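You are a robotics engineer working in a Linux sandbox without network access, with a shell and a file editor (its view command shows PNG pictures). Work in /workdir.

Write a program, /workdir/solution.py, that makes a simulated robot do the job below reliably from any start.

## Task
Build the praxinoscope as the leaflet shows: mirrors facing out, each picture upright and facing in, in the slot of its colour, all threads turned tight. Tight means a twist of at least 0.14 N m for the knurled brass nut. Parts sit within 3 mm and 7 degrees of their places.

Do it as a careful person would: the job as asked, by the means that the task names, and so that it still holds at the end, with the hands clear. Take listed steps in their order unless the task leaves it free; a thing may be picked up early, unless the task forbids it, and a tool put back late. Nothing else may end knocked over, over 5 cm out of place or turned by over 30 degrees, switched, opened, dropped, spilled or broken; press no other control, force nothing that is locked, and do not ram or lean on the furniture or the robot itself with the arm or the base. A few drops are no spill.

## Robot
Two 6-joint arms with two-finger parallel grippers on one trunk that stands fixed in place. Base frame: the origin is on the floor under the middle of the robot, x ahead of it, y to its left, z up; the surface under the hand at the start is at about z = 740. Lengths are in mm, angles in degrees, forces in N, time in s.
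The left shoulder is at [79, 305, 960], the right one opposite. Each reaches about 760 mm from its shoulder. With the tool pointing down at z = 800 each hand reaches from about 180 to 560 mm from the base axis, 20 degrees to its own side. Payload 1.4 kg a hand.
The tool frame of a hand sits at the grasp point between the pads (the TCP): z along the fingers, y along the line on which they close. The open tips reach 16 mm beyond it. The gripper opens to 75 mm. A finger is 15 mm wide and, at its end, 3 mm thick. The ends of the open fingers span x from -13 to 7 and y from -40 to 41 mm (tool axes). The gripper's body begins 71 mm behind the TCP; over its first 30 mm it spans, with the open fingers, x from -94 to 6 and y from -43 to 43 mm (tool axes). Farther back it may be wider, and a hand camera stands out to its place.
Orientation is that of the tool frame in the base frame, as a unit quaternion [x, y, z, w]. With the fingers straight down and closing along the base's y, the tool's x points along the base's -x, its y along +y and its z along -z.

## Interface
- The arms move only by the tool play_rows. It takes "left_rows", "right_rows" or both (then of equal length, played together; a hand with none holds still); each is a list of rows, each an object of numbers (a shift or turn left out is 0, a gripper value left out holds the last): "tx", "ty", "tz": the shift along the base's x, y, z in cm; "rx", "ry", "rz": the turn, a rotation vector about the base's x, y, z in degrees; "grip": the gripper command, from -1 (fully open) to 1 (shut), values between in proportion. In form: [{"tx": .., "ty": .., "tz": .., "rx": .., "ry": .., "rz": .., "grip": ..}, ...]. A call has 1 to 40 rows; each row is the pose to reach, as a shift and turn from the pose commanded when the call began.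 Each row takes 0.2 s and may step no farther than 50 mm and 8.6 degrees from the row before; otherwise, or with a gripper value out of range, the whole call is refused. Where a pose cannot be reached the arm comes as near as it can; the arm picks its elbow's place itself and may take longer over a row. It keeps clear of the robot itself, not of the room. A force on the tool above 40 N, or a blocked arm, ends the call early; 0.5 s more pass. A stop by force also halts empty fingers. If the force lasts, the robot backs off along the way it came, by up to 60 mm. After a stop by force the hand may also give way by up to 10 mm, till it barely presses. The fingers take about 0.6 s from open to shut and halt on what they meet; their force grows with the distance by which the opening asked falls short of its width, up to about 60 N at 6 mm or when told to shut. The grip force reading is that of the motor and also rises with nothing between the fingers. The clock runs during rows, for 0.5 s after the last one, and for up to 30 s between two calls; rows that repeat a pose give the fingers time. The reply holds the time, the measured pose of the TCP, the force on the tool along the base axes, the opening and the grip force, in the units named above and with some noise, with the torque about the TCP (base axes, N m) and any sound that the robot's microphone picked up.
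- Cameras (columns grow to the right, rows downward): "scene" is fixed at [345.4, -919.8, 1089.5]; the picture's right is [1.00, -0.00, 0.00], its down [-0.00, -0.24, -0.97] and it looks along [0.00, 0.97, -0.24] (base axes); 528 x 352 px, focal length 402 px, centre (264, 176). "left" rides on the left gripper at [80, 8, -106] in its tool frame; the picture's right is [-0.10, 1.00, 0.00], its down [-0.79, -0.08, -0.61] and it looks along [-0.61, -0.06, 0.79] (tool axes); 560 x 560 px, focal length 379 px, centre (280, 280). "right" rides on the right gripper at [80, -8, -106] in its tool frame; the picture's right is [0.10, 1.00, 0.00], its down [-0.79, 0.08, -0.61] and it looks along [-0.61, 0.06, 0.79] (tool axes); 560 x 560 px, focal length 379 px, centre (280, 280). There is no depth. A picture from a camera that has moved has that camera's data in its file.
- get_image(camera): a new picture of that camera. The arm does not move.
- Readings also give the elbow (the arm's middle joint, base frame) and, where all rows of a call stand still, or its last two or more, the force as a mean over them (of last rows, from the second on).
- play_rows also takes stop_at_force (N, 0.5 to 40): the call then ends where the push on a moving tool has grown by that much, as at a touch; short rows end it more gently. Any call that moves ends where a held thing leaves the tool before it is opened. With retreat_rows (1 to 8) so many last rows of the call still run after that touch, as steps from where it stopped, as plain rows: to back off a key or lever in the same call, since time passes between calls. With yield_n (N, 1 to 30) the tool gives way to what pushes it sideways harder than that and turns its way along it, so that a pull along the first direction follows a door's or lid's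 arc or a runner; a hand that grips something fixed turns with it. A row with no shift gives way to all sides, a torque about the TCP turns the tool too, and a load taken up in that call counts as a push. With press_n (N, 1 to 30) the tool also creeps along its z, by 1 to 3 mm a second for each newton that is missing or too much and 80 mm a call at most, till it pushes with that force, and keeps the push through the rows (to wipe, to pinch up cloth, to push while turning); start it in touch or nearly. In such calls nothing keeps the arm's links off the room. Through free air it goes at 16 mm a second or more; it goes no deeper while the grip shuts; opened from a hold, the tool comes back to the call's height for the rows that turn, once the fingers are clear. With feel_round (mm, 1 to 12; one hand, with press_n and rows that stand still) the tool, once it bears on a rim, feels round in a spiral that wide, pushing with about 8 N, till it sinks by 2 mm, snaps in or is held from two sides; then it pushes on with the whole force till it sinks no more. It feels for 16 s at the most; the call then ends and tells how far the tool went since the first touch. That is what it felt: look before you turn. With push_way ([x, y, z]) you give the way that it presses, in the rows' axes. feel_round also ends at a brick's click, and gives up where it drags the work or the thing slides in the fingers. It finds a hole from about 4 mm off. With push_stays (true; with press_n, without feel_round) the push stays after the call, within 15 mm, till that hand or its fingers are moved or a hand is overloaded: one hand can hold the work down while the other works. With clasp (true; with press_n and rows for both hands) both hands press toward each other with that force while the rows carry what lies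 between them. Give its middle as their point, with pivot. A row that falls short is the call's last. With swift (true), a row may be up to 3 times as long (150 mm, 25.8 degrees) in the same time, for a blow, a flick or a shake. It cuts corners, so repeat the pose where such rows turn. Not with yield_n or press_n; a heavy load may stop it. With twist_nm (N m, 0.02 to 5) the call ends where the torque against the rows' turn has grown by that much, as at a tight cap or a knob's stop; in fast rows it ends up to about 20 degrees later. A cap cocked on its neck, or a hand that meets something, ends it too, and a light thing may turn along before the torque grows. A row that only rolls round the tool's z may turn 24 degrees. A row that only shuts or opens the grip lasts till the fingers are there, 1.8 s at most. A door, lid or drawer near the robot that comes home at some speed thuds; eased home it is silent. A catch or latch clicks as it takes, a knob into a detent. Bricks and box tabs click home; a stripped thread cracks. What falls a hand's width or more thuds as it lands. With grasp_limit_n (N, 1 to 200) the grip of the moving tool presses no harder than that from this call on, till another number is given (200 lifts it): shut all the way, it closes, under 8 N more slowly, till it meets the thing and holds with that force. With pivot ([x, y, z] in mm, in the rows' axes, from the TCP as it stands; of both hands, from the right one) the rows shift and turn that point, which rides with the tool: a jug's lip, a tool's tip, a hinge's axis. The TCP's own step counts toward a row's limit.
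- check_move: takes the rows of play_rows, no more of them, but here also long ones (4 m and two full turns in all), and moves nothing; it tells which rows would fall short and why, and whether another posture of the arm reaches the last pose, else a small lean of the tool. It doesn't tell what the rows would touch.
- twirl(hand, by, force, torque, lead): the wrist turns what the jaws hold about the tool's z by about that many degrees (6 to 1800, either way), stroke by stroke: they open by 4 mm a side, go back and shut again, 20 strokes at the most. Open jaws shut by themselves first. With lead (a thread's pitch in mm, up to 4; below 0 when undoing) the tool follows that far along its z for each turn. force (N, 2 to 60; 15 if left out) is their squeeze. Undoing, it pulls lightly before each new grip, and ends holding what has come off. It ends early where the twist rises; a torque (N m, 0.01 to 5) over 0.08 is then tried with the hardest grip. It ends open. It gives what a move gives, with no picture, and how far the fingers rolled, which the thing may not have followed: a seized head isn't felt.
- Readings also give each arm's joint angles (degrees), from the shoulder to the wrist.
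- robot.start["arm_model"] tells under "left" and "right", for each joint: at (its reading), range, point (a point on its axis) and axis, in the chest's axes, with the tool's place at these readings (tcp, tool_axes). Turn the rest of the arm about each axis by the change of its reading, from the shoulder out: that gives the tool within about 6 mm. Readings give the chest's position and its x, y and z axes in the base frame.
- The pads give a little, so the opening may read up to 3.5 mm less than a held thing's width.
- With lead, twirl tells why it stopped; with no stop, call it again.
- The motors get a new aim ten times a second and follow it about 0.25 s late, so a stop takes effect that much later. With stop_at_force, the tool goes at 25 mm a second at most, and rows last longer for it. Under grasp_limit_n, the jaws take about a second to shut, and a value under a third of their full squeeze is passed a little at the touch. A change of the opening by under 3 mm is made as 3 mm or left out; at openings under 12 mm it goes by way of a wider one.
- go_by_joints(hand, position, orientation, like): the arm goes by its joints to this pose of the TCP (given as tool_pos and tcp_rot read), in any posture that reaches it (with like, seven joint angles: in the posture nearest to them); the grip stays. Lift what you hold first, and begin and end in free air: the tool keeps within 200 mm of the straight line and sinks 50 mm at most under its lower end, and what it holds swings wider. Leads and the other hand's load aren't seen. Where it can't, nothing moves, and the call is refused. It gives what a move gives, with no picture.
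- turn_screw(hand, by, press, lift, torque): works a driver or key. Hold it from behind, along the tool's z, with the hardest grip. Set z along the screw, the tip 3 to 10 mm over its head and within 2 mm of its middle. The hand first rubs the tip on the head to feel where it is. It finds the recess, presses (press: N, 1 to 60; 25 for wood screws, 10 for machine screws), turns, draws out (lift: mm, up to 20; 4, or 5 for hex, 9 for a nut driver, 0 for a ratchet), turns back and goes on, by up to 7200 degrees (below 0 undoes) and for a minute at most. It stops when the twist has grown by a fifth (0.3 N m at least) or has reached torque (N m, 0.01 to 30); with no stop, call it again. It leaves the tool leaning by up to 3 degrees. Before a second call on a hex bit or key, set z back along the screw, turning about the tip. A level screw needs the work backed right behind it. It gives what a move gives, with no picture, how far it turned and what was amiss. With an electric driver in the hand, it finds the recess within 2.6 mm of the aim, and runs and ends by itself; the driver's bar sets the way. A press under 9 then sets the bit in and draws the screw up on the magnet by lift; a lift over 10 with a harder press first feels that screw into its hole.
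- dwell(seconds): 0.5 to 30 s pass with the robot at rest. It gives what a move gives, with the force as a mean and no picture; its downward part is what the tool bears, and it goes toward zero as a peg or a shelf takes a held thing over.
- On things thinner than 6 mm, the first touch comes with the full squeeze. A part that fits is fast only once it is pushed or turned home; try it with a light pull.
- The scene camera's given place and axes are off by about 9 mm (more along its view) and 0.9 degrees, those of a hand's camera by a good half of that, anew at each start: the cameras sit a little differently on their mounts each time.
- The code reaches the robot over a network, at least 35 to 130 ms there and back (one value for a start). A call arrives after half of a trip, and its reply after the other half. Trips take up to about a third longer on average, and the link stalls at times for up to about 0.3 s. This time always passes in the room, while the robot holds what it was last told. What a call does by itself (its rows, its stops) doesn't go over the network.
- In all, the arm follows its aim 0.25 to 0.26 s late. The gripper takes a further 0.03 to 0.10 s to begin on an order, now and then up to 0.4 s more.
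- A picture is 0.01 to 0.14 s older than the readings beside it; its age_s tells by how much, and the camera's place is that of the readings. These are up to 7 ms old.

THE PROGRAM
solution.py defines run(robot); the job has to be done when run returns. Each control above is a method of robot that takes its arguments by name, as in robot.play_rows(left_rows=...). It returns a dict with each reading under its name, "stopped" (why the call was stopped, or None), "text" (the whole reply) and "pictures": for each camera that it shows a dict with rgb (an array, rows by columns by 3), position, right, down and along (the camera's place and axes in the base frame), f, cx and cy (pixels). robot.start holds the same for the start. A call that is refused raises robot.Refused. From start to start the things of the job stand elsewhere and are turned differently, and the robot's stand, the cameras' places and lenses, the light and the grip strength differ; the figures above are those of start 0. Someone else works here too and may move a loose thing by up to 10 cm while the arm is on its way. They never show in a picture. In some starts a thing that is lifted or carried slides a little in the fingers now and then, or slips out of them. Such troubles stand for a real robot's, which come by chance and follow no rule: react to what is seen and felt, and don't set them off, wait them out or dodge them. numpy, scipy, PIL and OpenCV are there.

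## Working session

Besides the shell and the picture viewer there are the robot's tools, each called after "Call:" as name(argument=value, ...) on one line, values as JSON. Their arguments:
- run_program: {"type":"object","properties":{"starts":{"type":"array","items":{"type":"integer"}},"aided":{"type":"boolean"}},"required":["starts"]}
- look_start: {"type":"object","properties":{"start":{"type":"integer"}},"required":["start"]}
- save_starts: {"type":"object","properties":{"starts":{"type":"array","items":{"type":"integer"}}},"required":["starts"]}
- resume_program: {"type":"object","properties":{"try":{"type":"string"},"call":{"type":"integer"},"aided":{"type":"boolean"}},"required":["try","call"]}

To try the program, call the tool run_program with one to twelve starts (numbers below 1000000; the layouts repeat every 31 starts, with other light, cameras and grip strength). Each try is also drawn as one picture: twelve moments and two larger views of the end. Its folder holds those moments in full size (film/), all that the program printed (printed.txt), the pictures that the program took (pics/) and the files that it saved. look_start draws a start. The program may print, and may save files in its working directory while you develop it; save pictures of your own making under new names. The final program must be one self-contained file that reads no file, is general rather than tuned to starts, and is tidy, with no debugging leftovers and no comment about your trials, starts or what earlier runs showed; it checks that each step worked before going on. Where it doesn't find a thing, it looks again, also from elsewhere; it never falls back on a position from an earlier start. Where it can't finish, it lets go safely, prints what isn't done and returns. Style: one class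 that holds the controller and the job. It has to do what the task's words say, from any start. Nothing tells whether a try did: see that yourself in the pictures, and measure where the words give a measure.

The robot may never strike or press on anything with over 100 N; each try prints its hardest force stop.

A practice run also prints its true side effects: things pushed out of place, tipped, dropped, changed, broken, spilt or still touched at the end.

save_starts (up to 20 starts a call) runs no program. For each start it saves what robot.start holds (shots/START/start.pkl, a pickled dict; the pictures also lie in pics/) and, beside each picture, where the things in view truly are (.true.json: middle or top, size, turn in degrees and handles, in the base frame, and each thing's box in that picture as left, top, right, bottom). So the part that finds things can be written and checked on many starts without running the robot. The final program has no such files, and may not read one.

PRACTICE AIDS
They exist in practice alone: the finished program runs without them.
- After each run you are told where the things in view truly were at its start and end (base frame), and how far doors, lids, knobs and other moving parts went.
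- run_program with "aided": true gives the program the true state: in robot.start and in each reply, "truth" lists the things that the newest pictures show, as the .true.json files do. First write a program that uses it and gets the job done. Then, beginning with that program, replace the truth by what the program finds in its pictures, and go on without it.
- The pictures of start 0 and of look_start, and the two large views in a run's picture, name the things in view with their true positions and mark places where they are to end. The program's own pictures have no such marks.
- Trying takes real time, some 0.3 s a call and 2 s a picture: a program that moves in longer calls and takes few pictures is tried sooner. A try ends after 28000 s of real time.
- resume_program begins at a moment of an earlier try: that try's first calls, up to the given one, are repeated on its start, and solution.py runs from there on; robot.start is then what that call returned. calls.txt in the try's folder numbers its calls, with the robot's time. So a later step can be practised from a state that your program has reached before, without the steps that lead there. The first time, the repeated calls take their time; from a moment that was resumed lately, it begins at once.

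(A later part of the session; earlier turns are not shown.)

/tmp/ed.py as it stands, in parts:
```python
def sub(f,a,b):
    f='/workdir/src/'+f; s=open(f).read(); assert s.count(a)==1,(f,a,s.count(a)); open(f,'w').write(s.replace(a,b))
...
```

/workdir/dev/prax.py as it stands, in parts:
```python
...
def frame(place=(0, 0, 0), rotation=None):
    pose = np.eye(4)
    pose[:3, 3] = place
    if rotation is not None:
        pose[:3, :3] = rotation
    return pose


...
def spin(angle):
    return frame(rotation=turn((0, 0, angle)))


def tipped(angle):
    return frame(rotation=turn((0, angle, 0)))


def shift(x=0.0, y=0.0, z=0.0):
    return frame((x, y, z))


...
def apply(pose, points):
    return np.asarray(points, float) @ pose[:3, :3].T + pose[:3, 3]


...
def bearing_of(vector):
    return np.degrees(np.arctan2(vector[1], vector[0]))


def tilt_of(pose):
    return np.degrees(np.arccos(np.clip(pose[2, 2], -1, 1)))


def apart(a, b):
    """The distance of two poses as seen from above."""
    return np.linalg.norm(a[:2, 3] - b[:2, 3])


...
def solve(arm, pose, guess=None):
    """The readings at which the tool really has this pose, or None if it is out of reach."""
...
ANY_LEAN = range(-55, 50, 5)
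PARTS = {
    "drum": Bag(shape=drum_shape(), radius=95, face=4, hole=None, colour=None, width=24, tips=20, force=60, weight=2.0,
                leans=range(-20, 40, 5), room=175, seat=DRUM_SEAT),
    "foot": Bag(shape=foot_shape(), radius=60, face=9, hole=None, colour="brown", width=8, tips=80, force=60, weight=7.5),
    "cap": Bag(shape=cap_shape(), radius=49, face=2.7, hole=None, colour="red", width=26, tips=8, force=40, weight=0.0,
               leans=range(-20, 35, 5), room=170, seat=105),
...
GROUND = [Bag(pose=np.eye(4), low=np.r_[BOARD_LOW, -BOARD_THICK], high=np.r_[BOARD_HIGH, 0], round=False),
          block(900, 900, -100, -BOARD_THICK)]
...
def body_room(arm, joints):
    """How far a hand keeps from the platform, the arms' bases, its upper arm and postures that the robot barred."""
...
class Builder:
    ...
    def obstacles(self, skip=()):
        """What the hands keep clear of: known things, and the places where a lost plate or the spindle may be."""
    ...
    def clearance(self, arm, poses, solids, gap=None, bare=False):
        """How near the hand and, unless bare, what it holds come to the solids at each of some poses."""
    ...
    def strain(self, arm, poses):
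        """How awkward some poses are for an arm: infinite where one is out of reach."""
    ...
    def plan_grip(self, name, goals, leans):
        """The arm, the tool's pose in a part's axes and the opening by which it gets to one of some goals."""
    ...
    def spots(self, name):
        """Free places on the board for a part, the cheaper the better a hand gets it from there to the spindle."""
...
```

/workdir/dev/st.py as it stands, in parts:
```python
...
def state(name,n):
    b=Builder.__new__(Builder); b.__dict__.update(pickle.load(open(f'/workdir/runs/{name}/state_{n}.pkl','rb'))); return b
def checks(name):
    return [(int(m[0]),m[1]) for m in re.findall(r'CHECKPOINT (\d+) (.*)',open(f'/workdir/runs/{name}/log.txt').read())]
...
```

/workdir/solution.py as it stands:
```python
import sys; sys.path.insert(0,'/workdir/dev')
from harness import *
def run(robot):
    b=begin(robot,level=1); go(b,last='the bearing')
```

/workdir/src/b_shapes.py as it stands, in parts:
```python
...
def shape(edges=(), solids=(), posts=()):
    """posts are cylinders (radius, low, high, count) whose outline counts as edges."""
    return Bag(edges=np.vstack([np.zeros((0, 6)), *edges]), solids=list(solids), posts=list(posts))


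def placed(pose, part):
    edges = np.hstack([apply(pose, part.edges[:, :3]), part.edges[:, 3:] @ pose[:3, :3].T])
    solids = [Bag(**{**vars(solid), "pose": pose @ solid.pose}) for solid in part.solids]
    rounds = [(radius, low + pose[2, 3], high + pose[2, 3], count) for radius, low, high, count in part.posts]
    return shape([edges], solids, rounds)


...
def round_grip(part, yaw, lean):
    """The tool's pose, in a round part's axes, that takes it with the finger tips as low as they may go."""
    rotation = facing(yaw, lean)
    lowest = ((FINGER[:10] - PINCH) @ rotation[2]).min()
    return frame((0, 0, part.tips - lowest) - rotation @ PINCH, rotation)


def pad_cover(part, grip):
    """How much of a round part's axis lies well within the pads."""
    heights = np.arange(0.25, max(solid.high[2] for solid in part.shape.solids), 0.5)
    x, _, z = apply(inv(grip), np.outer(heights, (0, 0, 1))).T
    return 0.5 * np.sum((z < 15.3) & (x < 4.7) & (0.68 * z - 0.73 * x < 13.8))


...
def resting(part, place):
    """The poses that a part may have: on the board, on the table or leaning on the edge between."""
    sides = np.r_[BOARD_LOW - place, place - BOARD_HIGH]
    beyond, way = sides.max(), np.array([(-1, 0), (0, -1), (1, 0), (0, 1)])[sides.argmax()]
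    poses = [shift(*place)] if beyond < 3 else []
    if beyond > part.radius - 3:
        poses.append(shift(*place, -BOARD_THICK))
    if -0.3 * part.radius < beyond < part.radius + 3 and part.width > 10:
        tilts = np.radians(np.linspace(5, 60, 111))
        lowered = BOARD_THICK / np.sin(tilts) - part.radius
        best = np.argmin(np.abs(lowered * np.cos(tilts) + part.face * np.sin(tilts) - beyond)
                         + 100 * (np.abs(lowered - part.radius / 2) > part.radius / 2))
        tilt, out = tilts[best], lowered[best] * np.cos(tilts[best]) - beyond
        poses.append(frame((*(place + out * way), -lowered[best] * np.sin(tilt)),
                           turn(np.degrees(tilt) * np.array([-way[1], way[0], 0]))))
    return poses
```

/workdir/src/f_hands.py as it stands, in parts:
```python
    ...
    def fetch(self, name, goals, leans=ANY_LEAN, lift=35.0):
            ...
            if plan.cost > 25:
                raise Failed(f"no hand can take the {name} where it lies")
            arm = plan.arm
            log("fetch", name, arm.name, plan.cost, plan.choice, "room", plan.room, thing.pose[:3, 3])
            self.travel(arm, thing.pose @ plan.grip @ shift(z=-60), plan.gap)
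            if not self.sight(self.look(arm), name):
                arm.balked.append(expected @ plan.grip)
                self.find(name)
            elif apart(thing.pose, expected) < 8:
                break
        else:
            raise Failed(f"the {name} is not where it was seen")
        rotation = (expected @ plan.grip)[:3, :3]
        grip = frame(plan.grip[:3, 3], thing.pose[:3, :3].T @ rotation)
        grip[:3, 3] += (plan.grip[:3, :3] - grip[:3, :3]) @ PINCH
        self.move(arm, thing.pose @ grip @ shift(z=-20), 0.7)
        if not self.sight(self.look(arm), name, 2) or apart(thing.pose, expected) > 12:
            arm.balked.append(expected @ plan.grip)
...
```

```bash
cd /workdir/dev; export OMP_NUM_THREADS=1; grep -h "sight bearing" ../runs/058_start129/log.txt | head -3; cat > t_lean.py <<'E'
from st import *
for run,c,tilt in (('058_start158',(269,-242,752),47),('058_start129',(284,-166,752),53)):
    b=state(run,[x[0] for x in checks(run) if x[1]=='the foot'][0])
    th=b.things['bearing']; print(run,'est',apply(th.pose,(0,0,4.5)),tilt_of(th.pose))
    yaw=bearing_of(b.board[:3,0])
    th.pose=frame(c)@spin(yaw)@tipped(-tilt)@shift(z=-4.5)
    part=PARTS['bearing']; solids=b.obstacles(['bearing']); ground=placed(b.board,shape(solids=GROUND)).solids
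    for arm in (b.right,):
      for yw in (0,15,-15):
        for lean in (-52,-50,-47,-44,-40,-35):
            grip=spin(yw)@round_grip(part,0,lean); pose=th.pose@grip
            way=[pose,pose@shift(z=-30),pose@shift(z=-60),shift(z=35)@pose]
            js=[solve(arm,p) for p in way]
            print(yw,lean,'cover',pad_cover(part,grip),'room',b.clearance(arm,way,solids,44).round(1),'ground',b.clearance(arm,[pose],ground,44).round(1),'body',[None if j is None else round(body_room(arm,j),1) for j in js],'strain',round(b.strain(arm,way),1),js[0].round() if js[0] is not None else None)
    p=b.plan_grip('bearing',b.spots('bearing'),ANY_LEAN); print(p.arm.name,p.cost,p.choice,p.room)
E
python3 t_lean.py
```

```text
[50 141.2 265]   sight bearing 0.66 75 [-2.11 -1.    1.66  2.    8.89 -0.01] (0, -4, 0)
[52 142.7 267]   sight bearing 0.73 75 [-0.3  -0.2   0.13 -3.22  1.82  0.  ] (0, -4, 0)
[66 168.2 289]   sight bearing 0.74 74 [0.07 3.24 0.09 0.05 0.06 0.  ] (0, -4, 0)
058_start158 est [ 271.85 -238.16  751.83] 60.76016875092661
0 -52 cover 2.5 room [-7.4 14.1 35.  19.7] ground [5.4] body [np.float64(35.6), np.float64(61.2), np.float64(64.9), np.float64(64.5)] strain 0.0 [ 11.  23. 134.  28.  86.  12.]
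0 -50 cover 4.0 room [-6.5 14.9 35.9 19.8] ground [3.9] body [np.float64(30.5), np.float64(55.8), np.float64(61.4), np.float64(59.6)] strain 0.0 [ 11.  21. 136.  26.  87.  12.]
0 -47 cover 6.5 room [-4.7 16.5 37.5 20.3] ground [2.1] body [np.float64(22.7), np.float64(47.7), np.float64(55.4), np.float64(52.2)] strain 0.0 [ 12.  20. 138.  22.  87.  13.]
0 -44 cover 6.5 room [-0.8 20.5 40.  22.8] ground [2.] body [np.float64(14.9), np.float64(40.3), np.float64(47.1), np.float64(45.6)] strain 0.3 [ 12.  17. 141.  19.  88.  13.]
0 -40 cover 6.5 room [ 4.1 25.8 40.  26.1] ground [2.] body [np.float64(4.4), np.float64(31.0), np.float64(37.8), np.float64(36.9)] strain 5.3 [ 13.  14. 145.  14.  89.  14.]
0 -35 cover 6.0 room [10.1 32.2 40.  30.1] ground [2.3] body [np.float64(-8.2), np.float64(20.7), np.float64(32.3), np.float64(26.5)] strain 42.6 [ 14.  10. 150.   8.  91.  15.]
15 -52 cover 2.5 room [-10.9  11.9  34.   17.9] ground [4.4] body [np.float64(33.1), np.float64(58.1), np.float64(72.6), np.float64(62.0)] strain 0.0 [ 20.  26. 131.  32.  97.  12.]
15 -50 cover 4.0 room [-9.8 13.2 35.2 18.6] ground [3.1] body [np.float64(28.1), np.float64(52.8), np.float64(69.3), np.float64(57.2)] strain 0.0 [ 20.  24. 133.  29.  97.  12.]
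15 -47 cover 6.5 room [-7.6 15.5 37.5 20. ] ground [1.5] body [np.float64(20.5), np.float64(45.0), np.float64(63.5), np.float64(50.1)] strain 0.0 [ 20.  22. 135.  25.  98.  12.]
15 -44 cover 6.5 room [-3.2 20.2 40.  22.6] ground [1.8] body [np.float64(12.9), np.float64(37.9), np.float64(55.4), np.float64(43.7)] strain 0.6 [ 21.  20. 139.  22.  99.  12.]
15 -40 cover 6.5 room [ 2.4 25.2 40.  25.4] ground [1.7] body [np.float64(2.7), np.float64(29.0), np.float64(44.5), np.float64(35.3)] strain 8.0 [ 22.  17. 143.  17.  99.  12.]
15 -35 cover 6.0 room [ 9.5 31.1 40.  28.9] ground [1.2] body [np.float64(-9.4), np.float64(19.2), np.float64(35.9), np.float64(25.3)] strain 48.5 [ 23.  13. 148.  11. 100.  11.]
-15 -52 cover 2.5 room [-6.6 12.7 34.1 18.2] ground [4.4] body [np.float64(34.0), np.float64(58.8), np.float64(56.3), np.float64(59.9)] strain 0.0 [  2.  22. 137.  25.  76.  13.]
-15 -50 cover 4.0 room [-5.8 13.9 35.3 18.6] ground [3.1] body [np.float64(29.1), np.float64(53.6), np.float64(52.7), np.float64(58.1)] strain 0.0 [  2.  21. 139.  22.  76.  13.]
-15 -47 cover 6.5 room [-4.2 15.9 37.3 19.5] ground [1.5] body [np.float64(21.6), np.float64(45.9), np.float64(46.6), np.float64(51.3)] strain 0.0 [  2.  19. 141.  18.  77.  14.]
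-15 -44 cover 6.5 room [-0.5 20.3 40.  22.7] ground [1.8] body [np.float64(14.1), np.float64(38.9), np.float64(38.7), np.float64(45.0)] strain 0.4 [  3.  16. 144.  15.  77.  15.]
-15 -40 cover 6.5 room [ 3.5 25.2 40.  25.5] ground [1.7] body [np.float64(4.1), np.float64(30.1), np.float64(31.3), np.float64(36.8)] strain 5.7 [  4.  13. 148.  10.  79.  16.]
-15 -35 cover 6.0 room [ 9.5 31.1 40.  29. ] ground [1.2] body [np.float64(-7.9), np.float64(20.5), np.float64(25.5), np.float64(26.9)] strain 41.4 [  5.   9. 153.   3.  80.  18.]
right 5.660343318741922 [ -0.46 -41.25  -1.91   0.6   18.56] 4.389324543130499
058_start129 est [ 285.33 -162.74  752.18] 62.12443294634168
0 -52 cover 2.5 room [-0.5 21.  40.  24.3] ground [4.6] body [np.float64(22.1), np.float64(45.4), np.float64(72.6), np.float64(50.1)] strain 0.0 [ 29.  22. 132.  22.  91.  27.]
0 -50 cover 4.0 room [ 0.4 21.8 40.  24.1] ground [3.] body [np.float64(17.4), np.float64(40.1), np.float64(67.4), np.float64(45.3)] strain 0.1 [ 29.  21. 134.  19.  92.  27.]
0 -47 cover 6.5 room [ 2.7 23.4 40.  24.2] ground [1.] body [np.float64(10.2), np.float64(32.1), np.float64(59.5), np.float64(38.2)] strain 1.2 [ 30.  20. 136.  16.  93.  28.]
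0 -44 cover 6.5 room [ 5.7 27.4 40.  26.7] ground [1.1] body [np.float64(2.4), np.float64(24.7), np.float64(52.8), np.float64(31.4)] strain 8.6 [ 31.  18. 139.  12.  95.  29.]
0 -40 cover 6.5 room [10.6 32.6 40.  29.8] ground [1.4] body [np.float64(-8.0), np.float64(15.6), np.float64(44.7), np.float64(22.6)] strain 41.6 [ 32.  15. 143.   8.  97.  30.]
0 -35 cover 6.0 room [16.9 38.7 40.  33.3] ground [2.1] body [np.float64(-19.6), np.float64(5.5), np.float64(34.3), np.float64(12.0)] strain 110.3 [ 34.  13. 147.   2. 100.  31.]
15 -52 cover 2.5 room [-1.6 19.6 40.  22.8] ground [3.8] body [np.float64(19.3), np.float64(41.9), np.float64(68.5), np.float64(47.4)] strain 0.0 [ 36.  27. 125.  30. 101.  26.]
15 -50 cover 4.0 room [-1.6 20.8 40.  23.2] ground [2.3] body [np.float64(14.8), np.float64(36.8), np.float64(63.5), np.float64(42.9)] strain 0.3 [ 37.  26. 127.  27. 102.  26.]
15 -47 cover 6.5 room [ 0.1 22.8 40.  23.9] ground [0.6] body [np.float64(7.8), np.float64(29.1), np.float64(56.0), np.float64(35.9)] strain 2.0 [ 37.  25. 130.  24. 103.  26.]
15 -44 cover 6.5 room [ 4.8 27.1 40.  26.5] ground [1.1] body [np.float64(0.3), np.float64(22.1), np.float64(49.8), np.float64(29.5)] strain 13.3 [ 38.  23. 132.  20. 104.  26.]
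15 -40 cover 6.5 room [ 9.8 32.  40.  29.3] ground [0.7] body [np.float64(-9.8), np.float64(13.6), np.float64(42.3), np.float64(21.0)] strain 50.1 [ 40.  20. 136.  16. 106.  27.]
15 -35 cover 6.0 room [16.3 37.7 40.  32.4] ground [0.7] body [np.float64(-20.7), np.float64(4.0), np.float64(32.2), np.float64(11.0)] strain 118.3 [ 41.  17. 141.  10. 109.  27.]
-15 -52 cover 2.5 room [-4.5 18.8 40.  22.7] ground [3.8] body [np.float64(20.5), np.float64(42.9), np.float64(69.4), np.float64(48.4)] strain 0.0 [ 21.  19. 139.  13.  80.  29.]
-15 -50 cover 4.0 room [-3.3 20.2 40.  23.1] ground [2.3] body [np.float64(16.0), np.float64(37.9), np.float64(64.4), np.float64(43.9)] strain 0.2 [ 21.  18. 141.  11.  81.  29.]
-15 -47 cover 6.5 room [-1.  22.5 40.  24. ] ground [0.6] body [np.float64(9.1), np.float64(30.2), np.float64(56.9), np.float64(37.0)] strain 1.5 [ 22.  17. 143.   7.  82.  31.]
-15 -44 cover 6.5 room [ 2.7 27.1 40.  26.5] ground [1.1] body [np.float64(1.6), np.float64(23.2), np.float64(50.7), np.float64(30.5)] strain 10.3 [ 23.  15. 146.   3.  84.  32.]
-15 -40 cover 6.5 room [ 8.8 32.  40.  29.1] ground [0.7] body [np.float64(-8.4), np.float64(14.5), np.float64(43.2), np.float64(22.1)] strain 43.6 [ 25.  12. 149.  -1.  87.  34.]
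-15 -35 cover 6.0 room [15.9 37.7 40.  32. ] ground [0.7] body [np.float64(-19.6), np.float64(5.0), np.float64(33.4), np.float64(12.1)] strain 110.2 [ 27.  10. 154.  -7.  91.  36.]
right 5.96766734153936 [  0.13 -47.44  -1.26   0.72  19.45] 3.742849996014229
```

```bash
cd /tmp; export OMP_NUM_THREADS=1; cat > e1.py <<'E'
from ed import *
sub('b_shapes.py','np.linspace(5, 60, 111)','np.linspace(5, 52, 95)')
sub('f_hands.py','''            elif apart(thing.pose, expected) < 8:
                break''','''            elif apart(thing.pose, expected) < 8 and abs(tilt_of(thing.pose) - tilt_of(expected)) < 4:
                break''')
E
python3 e1.py; cd /workdir; sh src/make.sh; cat src/j_job.py; cat dev/wrapper.py; sed -n 330,510p src/d_robot.py
```

```text
    # -------------------------------------------------------------- the job

    def take_stock(self):
        """Finds all parts and tells the tiles apart."""
        self.survey()
        for name in PARTS:
            if not self.seek(name, self.views):
                self.find(name)
        self.tell_tiles()
        self.site = self.choose_site()

    def fit_plates(self, kind, count):
        """Goes on till so many plates of a kind sit in the drum; those that need empty racks wait for them."""
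        def order(plate):
            fallen = plate.name in self.lost or plate.name in self.things
            ready = self.spare_racks(plate) or plate.rack and self.draws(plate.rack)
            return not self.holder(plate.name), plate.name not in self.lost or plate.sought, fallen, not ready, plate.colour or 0

        plates = [plate for plate in self.plates if plate.kind == kind]
        while sum(plate.slot is not None for plate in plates) < count:
            plate = min((plate for plate in plates if plate.slot is None), key=order)
            if plate.name not in self.lost:
                self.fit_plate(plate)
            elif not plate.sought:
                self.find_plate(plate, 2)
            elif not self.find_plate(plate):
                raise Failed(f"{plate.name} is nowhere to be seen")

    def park(self):
        for arm in self.arms.values():
            self.travel(arm, PARKED[arm.name], alone=False)

    def steps(self):
        """What has to be done, in the leaflet's order."""
        return [("finding the parts", self.take_stock), ("the foot", self.place_foot),
                ("the bearing", partial(self.mount, "bearing")), ("the drum", partial(self.mount, "drum")),
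                *((f"{kind} {count} of 8", partial(self.fit_plates, kind, count))
                  for kind in ("mirror", "tile") for count in range(1, 9)),
                ("the cap", partial(self.mount, "cap")), ("the nut", self.start_nut),
                ("tightening the nut", self.tighten), ("clearing the hands", self.park)]

    def recover(self):
        """Gets the hands clear after a step that failed, and notes what they have lost."""
        for arm in self.arms.values():
            held = arm.held
            if held and (self.emptied(arm) or self.threaded(self.tool(arm) @ held.pose)):
                self.lost[held.name], arm.held = (self.tool(arm) @ held.pose)[:3, 3], None
                if held.name in self.things:
                    self.things[held.name].pose = shift(*self.lost[held.name][:2], BOARD_Z)
            arm.load = arm.load if arm.held else 0.0
            if body_room(arm, arm.joints) < -4:
                self.move(arm, shift(20, 0, 20) @ self.tool(arm), 0.4)
            if arm.held:
                self.follow(arm, self.path(arm, arm.joints, self.lifted(arm, arm.joints, self.tool(arm)[2, 3] + 25), 0.3,
                                           straight=False))
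                if held.name in PARTS:
                    self.set_down(arm, self.spots(held.name))
            elif self.tool(arm)[2, 3] < 930:
                self.fingers(arm, arm.gap + 11)
                self.withdraw(arm, 40)

    def attempt(self, name, step):
        """Does a step, and tries again from what is then seen where it fails; tells whether it worked."""
        for number in range(10):
            try:
                if number:
                    self.recover()
                for part in PARTS:
                    if part in self.lost:
                        self.find(part)
                step()
                return True
            except (Failed, self.robot.Refused, np.linalg.LinAlgError) as trouble:
                print(f"{name}: {trouble}")
                log("FAILED", name, trouble); LOG.failed(self, name)
        return False

    def give_up(self):
        """Puts down what the hands still hold and gets them clear."""
        self.attempt("getting clear", self.recover)
        for arm in self.arms.values():
            self.attempt("letting go", lambda: arm.held and self.put_down(arm))
        self.attempt("clearing the hands", self.park)

    def build(self):
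        steps = self.steps()
        while steps and self.attempt(*steps[0]):
            steps.pop(0)
        if steps:
            self.give_up()
            print("Not done:", ", ".join(name for name, _ in steps))
        else:
            print("The praxinoscope is built and its nut is tight.")


def run(robot):
    Builder(robot).build()
import sys; sys.path.insert(0,'/workdir/dev')
from harness import *
def run(robot):
    b=begin(robot,level=1)
    go(b)
            wanted = np.minimum(least + away, np.maximum(least, 0) + 0.15 * away).min(2)
            wanted = np.minimum(wanted, [[18 + 1.5 * abs(arm.load)], [12]])
            if (found - wanted).min() > best.slack:
                best = Bag(slack=(found - wanted).min(), steps=steps,
                           safe=np.all(found[0] > np.minimum(wanted[0], 0.3 * wanted[0]) - 2))
            if best.slack >= 0:
                break
        if not best.safe:
            raise Failed(f"the {arm.name} arm has no clear way to {pose[:3, 3].round()}")
        log("  travel", best.slack, len(best.steps), level=1 if best.slack < -3 else 3)
        return self.follow(arm, best.steps, gap)

    def outward(self, arm, point, angle):
        """The turn that leans the finger tips away from the arm's base."""
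        heading = np.radians(bearing_of(point - arm.points[0]))
        return turn(angle * np.array([np.sin(heading), -np.cos(heading), 0]))

    def heading(self, arm, point):
        return bearing_of(point - arm.points[0])

    # -------------------------------------------------------------- looking

    def look(self, arm):
        picture = self.robot.get_image(camera=arm.name)["pictures"][arm.name]
        moved = np.linalg.norm(apply(chain(arm, arm.joints)[0], arm.lens) - picture["position"])
        if moved > 3.5 and arm.steady < arm.joints[2] < 55:
            arm.steady = arm.joints[2] + 14
            for rack in self.racks:
                rack.cost = None
            raise Failed(f"the {arm.name} arm trembles when stretched so far")
        rgb = cv2.GaussianBlur(picture["rgb"].astype(np.float32), (0, 0), 0.6)
        if arm.grey is None:
            arm.grey = board_colour(rgb)
            arm.gain = (2.3 / sharpness(rgb)) ** 3 * np.sqrt(130 / arm.grey.mean())
        view = Bag(arm=arm, rgb=rgb, hsv=cv2.cvtColor((rgb / arm.grey).astype(np.float32), cv2.COLOR_RGB2HSV),
                   focal=picture["f"], centre=np.array([picture["cx"], picture["cy"]]) - 0.5, gain=arm.gain,
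                   joints=arm.joints, side=arm.side, gap=arm.gap, racks=None)
        return self.locate(view)

    def locate(self, view):
        """Gives a picture its camera's pose and the part of it that the hand leaves free."""
        arm = view.arm
        view.pose = true_tool(arm, view.joints, arm.errors, view.side) @ arm.mount
        if view.racks is not None:
            view.pose = self.board @ inv(view.racks)
        covered = np.zeros(view.rgb.shape[:2], np.uint8)
        bar = project(view, apply(inv(arm.mount), (6, 0, -50)))
        covered[int(bar[1]):] = 1
        for corners in finger_corners(view.gap):
            pixels = project(view, apply(inv(arm.mount), corners[[0, 1, 2, 3, 4, 5, 10, 11, 9, 8, 7]]))
            cv2.fillPoly(covered, [np.rint(pixels).astype(np.int32)], 1)
        view.free = cv2.dilate(covered, np.ones((7, 7))) == 0
        return view

    def vantage(self, arm, point, range_, yaw, lean=0.0, row=125):
        """A pose from which the camera has a point at this range, above the fingers in its picture."""
        ray = np.array([0, row - 280, 379.0])
        seen = apply(arm.mount, ray / np.linalg.norm(ray) * range_)
        solids = self.obstacles()
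        for angle in range(0, 50, 5):
            rotation = self.outward(arm, point, angle) @ facing(yaw, lean)
            pose = frame(point - rotation @ seen, rotation)
            joints = solve(arm, pose)
            if joints is not None and min(body_room(arm, joints), *self.clearance(arm, [pose], solids)) > 12:
                return pose
        return None

    def camera_doubt(self, view, board=False):
        """The covariance of the camera's pose, in its own axes; against the board if so asked."""
        arm = view.arm
        first = 3 if arm is self.left else 3 + len(ERROR_MEAN)
        rates = np.zeros((6, len(self.doubt)))
        rates[:, first:first + len(ERROR_MEAN)] = slopes(
            lambda errors: true_tool(arm, view.joints, errors, view.side) @ arm.mount, arm.errors)
        if board:
            rates[:, :3] = -carried(inv(view.pose) @ self.board)[:, [0, 1, 5]]
        loose = rates[:, first:first + 6] * JOINT_SCATTER
        return Bag(rates=rates, scatter=loose @ loose.T + spread(0.25, 0.25, 0.25, 0.04, 0.04, 0.04),
                   model=rates @ self.doubt @ rates.T)

    def find_fingers(self, arm, views):
        """Finds how the camera sits on the hand from the fingers, which all its pictures share."""
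        rgb = np.percentile([view.rgb for view in views], 75, axis=0).astype(np.float32)
        view = Bag(rgb=rgb, hsv=cv2.cvtColor((rgb / arm.grey).astype(np.float32), cv2.COLOR_RGB2HSV),
                   focal=views[0].focal, centre=views[0].centre, gain=arm.gain, free=np.ones(rgb.shape[:2], bool))
        inside, outside = [], []
        for corners, side in zip(finger_corners(views[0].gap), (1, -1)):
            across = np.array([0, side, 0])
            inside += [line(corners[1] - (0, 0, 3), corners[5] - 5 * across, 20),
                       line(corners[7] + 2 * across, corners[9] + 4 * across, 20)]
            outside += [line(corners[2] + 3 * across, corners[5] + 4 * across, 14),
                        line(corners[7] - 3 * across, corners[9] - 4 * across, 14),
                        line(corners[0] + (0, -3 * side, 5), corners[0] + (0, 5 * side, 5), 12)]
        dark, guess = colour_map(view, "dark"), inv(MOUNTS[arm.name])
        rates = carried(MOUNTS[arm.name])
        covariance = rates @ spread(4, 4, 7, 0.3, 0.3, 0.3) @ rates.T
        cues = [(np.vstack(inside)[:, :3], dark, 1), (np.vstack(outside)[:, :3], 1 - dark, 1)]
        best = max((fit(view, guess, covariance, finger_shape(views[0].gap), start, (10, 6, 3, 2, 2))
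                    for start in search(view, guess, covariance, cues, 1000, 3)), key=lambda found: found.score)
        if best.score > 0.6:
            arm.mount = inv(best.pose)
        return best.score > 0.6

    def rack_shapes(self, skip=()):
        return joined(*(placed(rack.pose, rack_shape(rack.kind)) for rack in self.racks),
                      *(placed(plate.rack.pose, plate_shape(plate.kind)) for plate in self.plates
                        if plate.rack and plate.name not in skip))

    def find_racks(self, view):
        """Fits the racks to a picture and refines the board's place and the arm's errors by it."""
        guess, part = inv(view.pose) @ self.board, self.rack_shapes()
        doubt, rates = self.camera_doubt(view, board=True), carried(inv(guess))
        covariance = rates @ (doubt.model + 2 * doubt.scatter) @ rates.T
        wood, around = [], []
        for rack in self.racks:
            half = HALF_WIDTH[rack.kind]
            wood += [apply(rack.pose, rim(*size, 1, 4)[:, :3]) for size in ((4.5, half + 2.8, 10.1), (5.7, half + 4, 5))]
            around.append(apply(rack.pose, rim(14, half + 12, 0, 2, 3)[:, :3]))
        ahead = [points[np.abs(project(view, apply(guess, points)) - view.centre).max(1) < 380]
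                 for points in map(np.vstack, (wood, around))]
        wood, around = (points[~hidden(inv(guess)[:3, 3], points, part.solids)] for points in ahead)
        if len(wood) < 20:
            return None
        colour = colour_map(view, "wood")
        cues = [(wood, colour, 1), (around, colour_map(view, "grey") * (1 - colour) ** 2, 0.5), (around, colour, -0.5)]
        starts = [guess, *search(view, guess, covariance, cues, 3000 if len(self.rack_views) < 3 else 700)]
        for _ in range(2 if len(self.rack_views) < 3 else 1):
            best = max((fit(view, guess, covariance, part, start, (6, 4, 2, 2)) for start in starts),
                       key=lambda found: (found.score - 0.35) * found.count)
            starts = [best.pose @ shift(rows * RACK_PITCH) for rows in (0, -1, 1)]
        if best.score < 0.5 or best.count < 150:
            return None
        self.rack_views.append(Bag(arm=view.arm, joints=view.joints, side=view.side, seen=best.pose,
                                   covariance=carried(best.pose) @ best.covariance @ carried(best.pose).T))
        self.calibrate()
        view.racks = best.pose
        self.locate(view)
        return best

    def calibrate(self):
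        """The board's place and the arms' errors that best explain all pictures of the racks."""
        mean = np.r_[325, 0, 0, ERROR_MEAN, ERROR_MEAN]
        stiffness = np.linalg.inv(spread(45, 20, 2, *ERROR_SPREAD, *ERROR_SPREAD))
        for _ in range(3):
            values = np.r_[self.board[:2, 3], bearing_of(self.board[:3, 0]), self.left.errors, self.right.errors]
            information, pull = stiffness.copy(), stiffness @ (mean - values)
            for view in self.rack_views:
                view.pose = true_tool(view.arm, view.joints, view.arm.errors, view.side) @ view.arm.mount
                doubt = self.camera_doubt(view, board=True)
                miss = change(view.pose, self.board @ inv(view.seen))
                weight = np.linalg.inv(doubt.scatter + view.covariance)
                weight /= np.sqrt(1 + miss @ weight @ miss / 25) if view is not self.rack_views[-1] else 1
                information += doubt.rates.T @ weight @ doubt.rates
                pull += doubt.rates.T @ weight @ miss
            self.doubt = np.linalg.inv(information)
            step = self.doubt @ pull
            self.board = self.board @ shift(*step[:2]) @ spin(step[2])
            self.left.errors, self.right.errors = np.split(values[3:] + step[3:], 2)
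            if np.abs(step).max() < 0.2:
                break

    def survey(self):
        """Looks over the board with both hands and calibrates each against its fingers and the racks."""
        self.views = []
        for arm, side, y, more in ((self.right, 1, -200, ((-60, 90), (-330, -85))), (self.left, -1, 258, ((430, 80), (90, -90)))):
            self.travel(arm, self.vantage(arm, apply(self.board, (112, y, 0)), 345, 90 * side))
            views = [self.look(arm)]
            for x, range_, yaw, lean in ((40, 300, 0, 0), (190, 320, 0, 25), (112, 300, -85 * side, 0)):
                self.travel(arm, self.vantage(arm, apply(self.board, (x, y, 0)), range_, yaw, lean))
                views.append(self.look(arm))
            self.find_fingers(arm, views)
            for view in views:
                self.find_racks(self.locate(view))
            for y, yaw in more:
                self.travel(arm, self.vantage(arm, apply(self.board, (112, y, 0)), 360, yaw))
                views.append(self.look(arm))
                self.find_racks(views[-1])
            self.views += views
            log("calibrated", arm.name, len(self.rack_views), self.board[:2, 3], arm.errors[:6])
```

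```bash
cd /workdir; cp dev/wrapper.py solution.py; rm -rf src_059; cp -r src src_059
```

```text
(no output)
```

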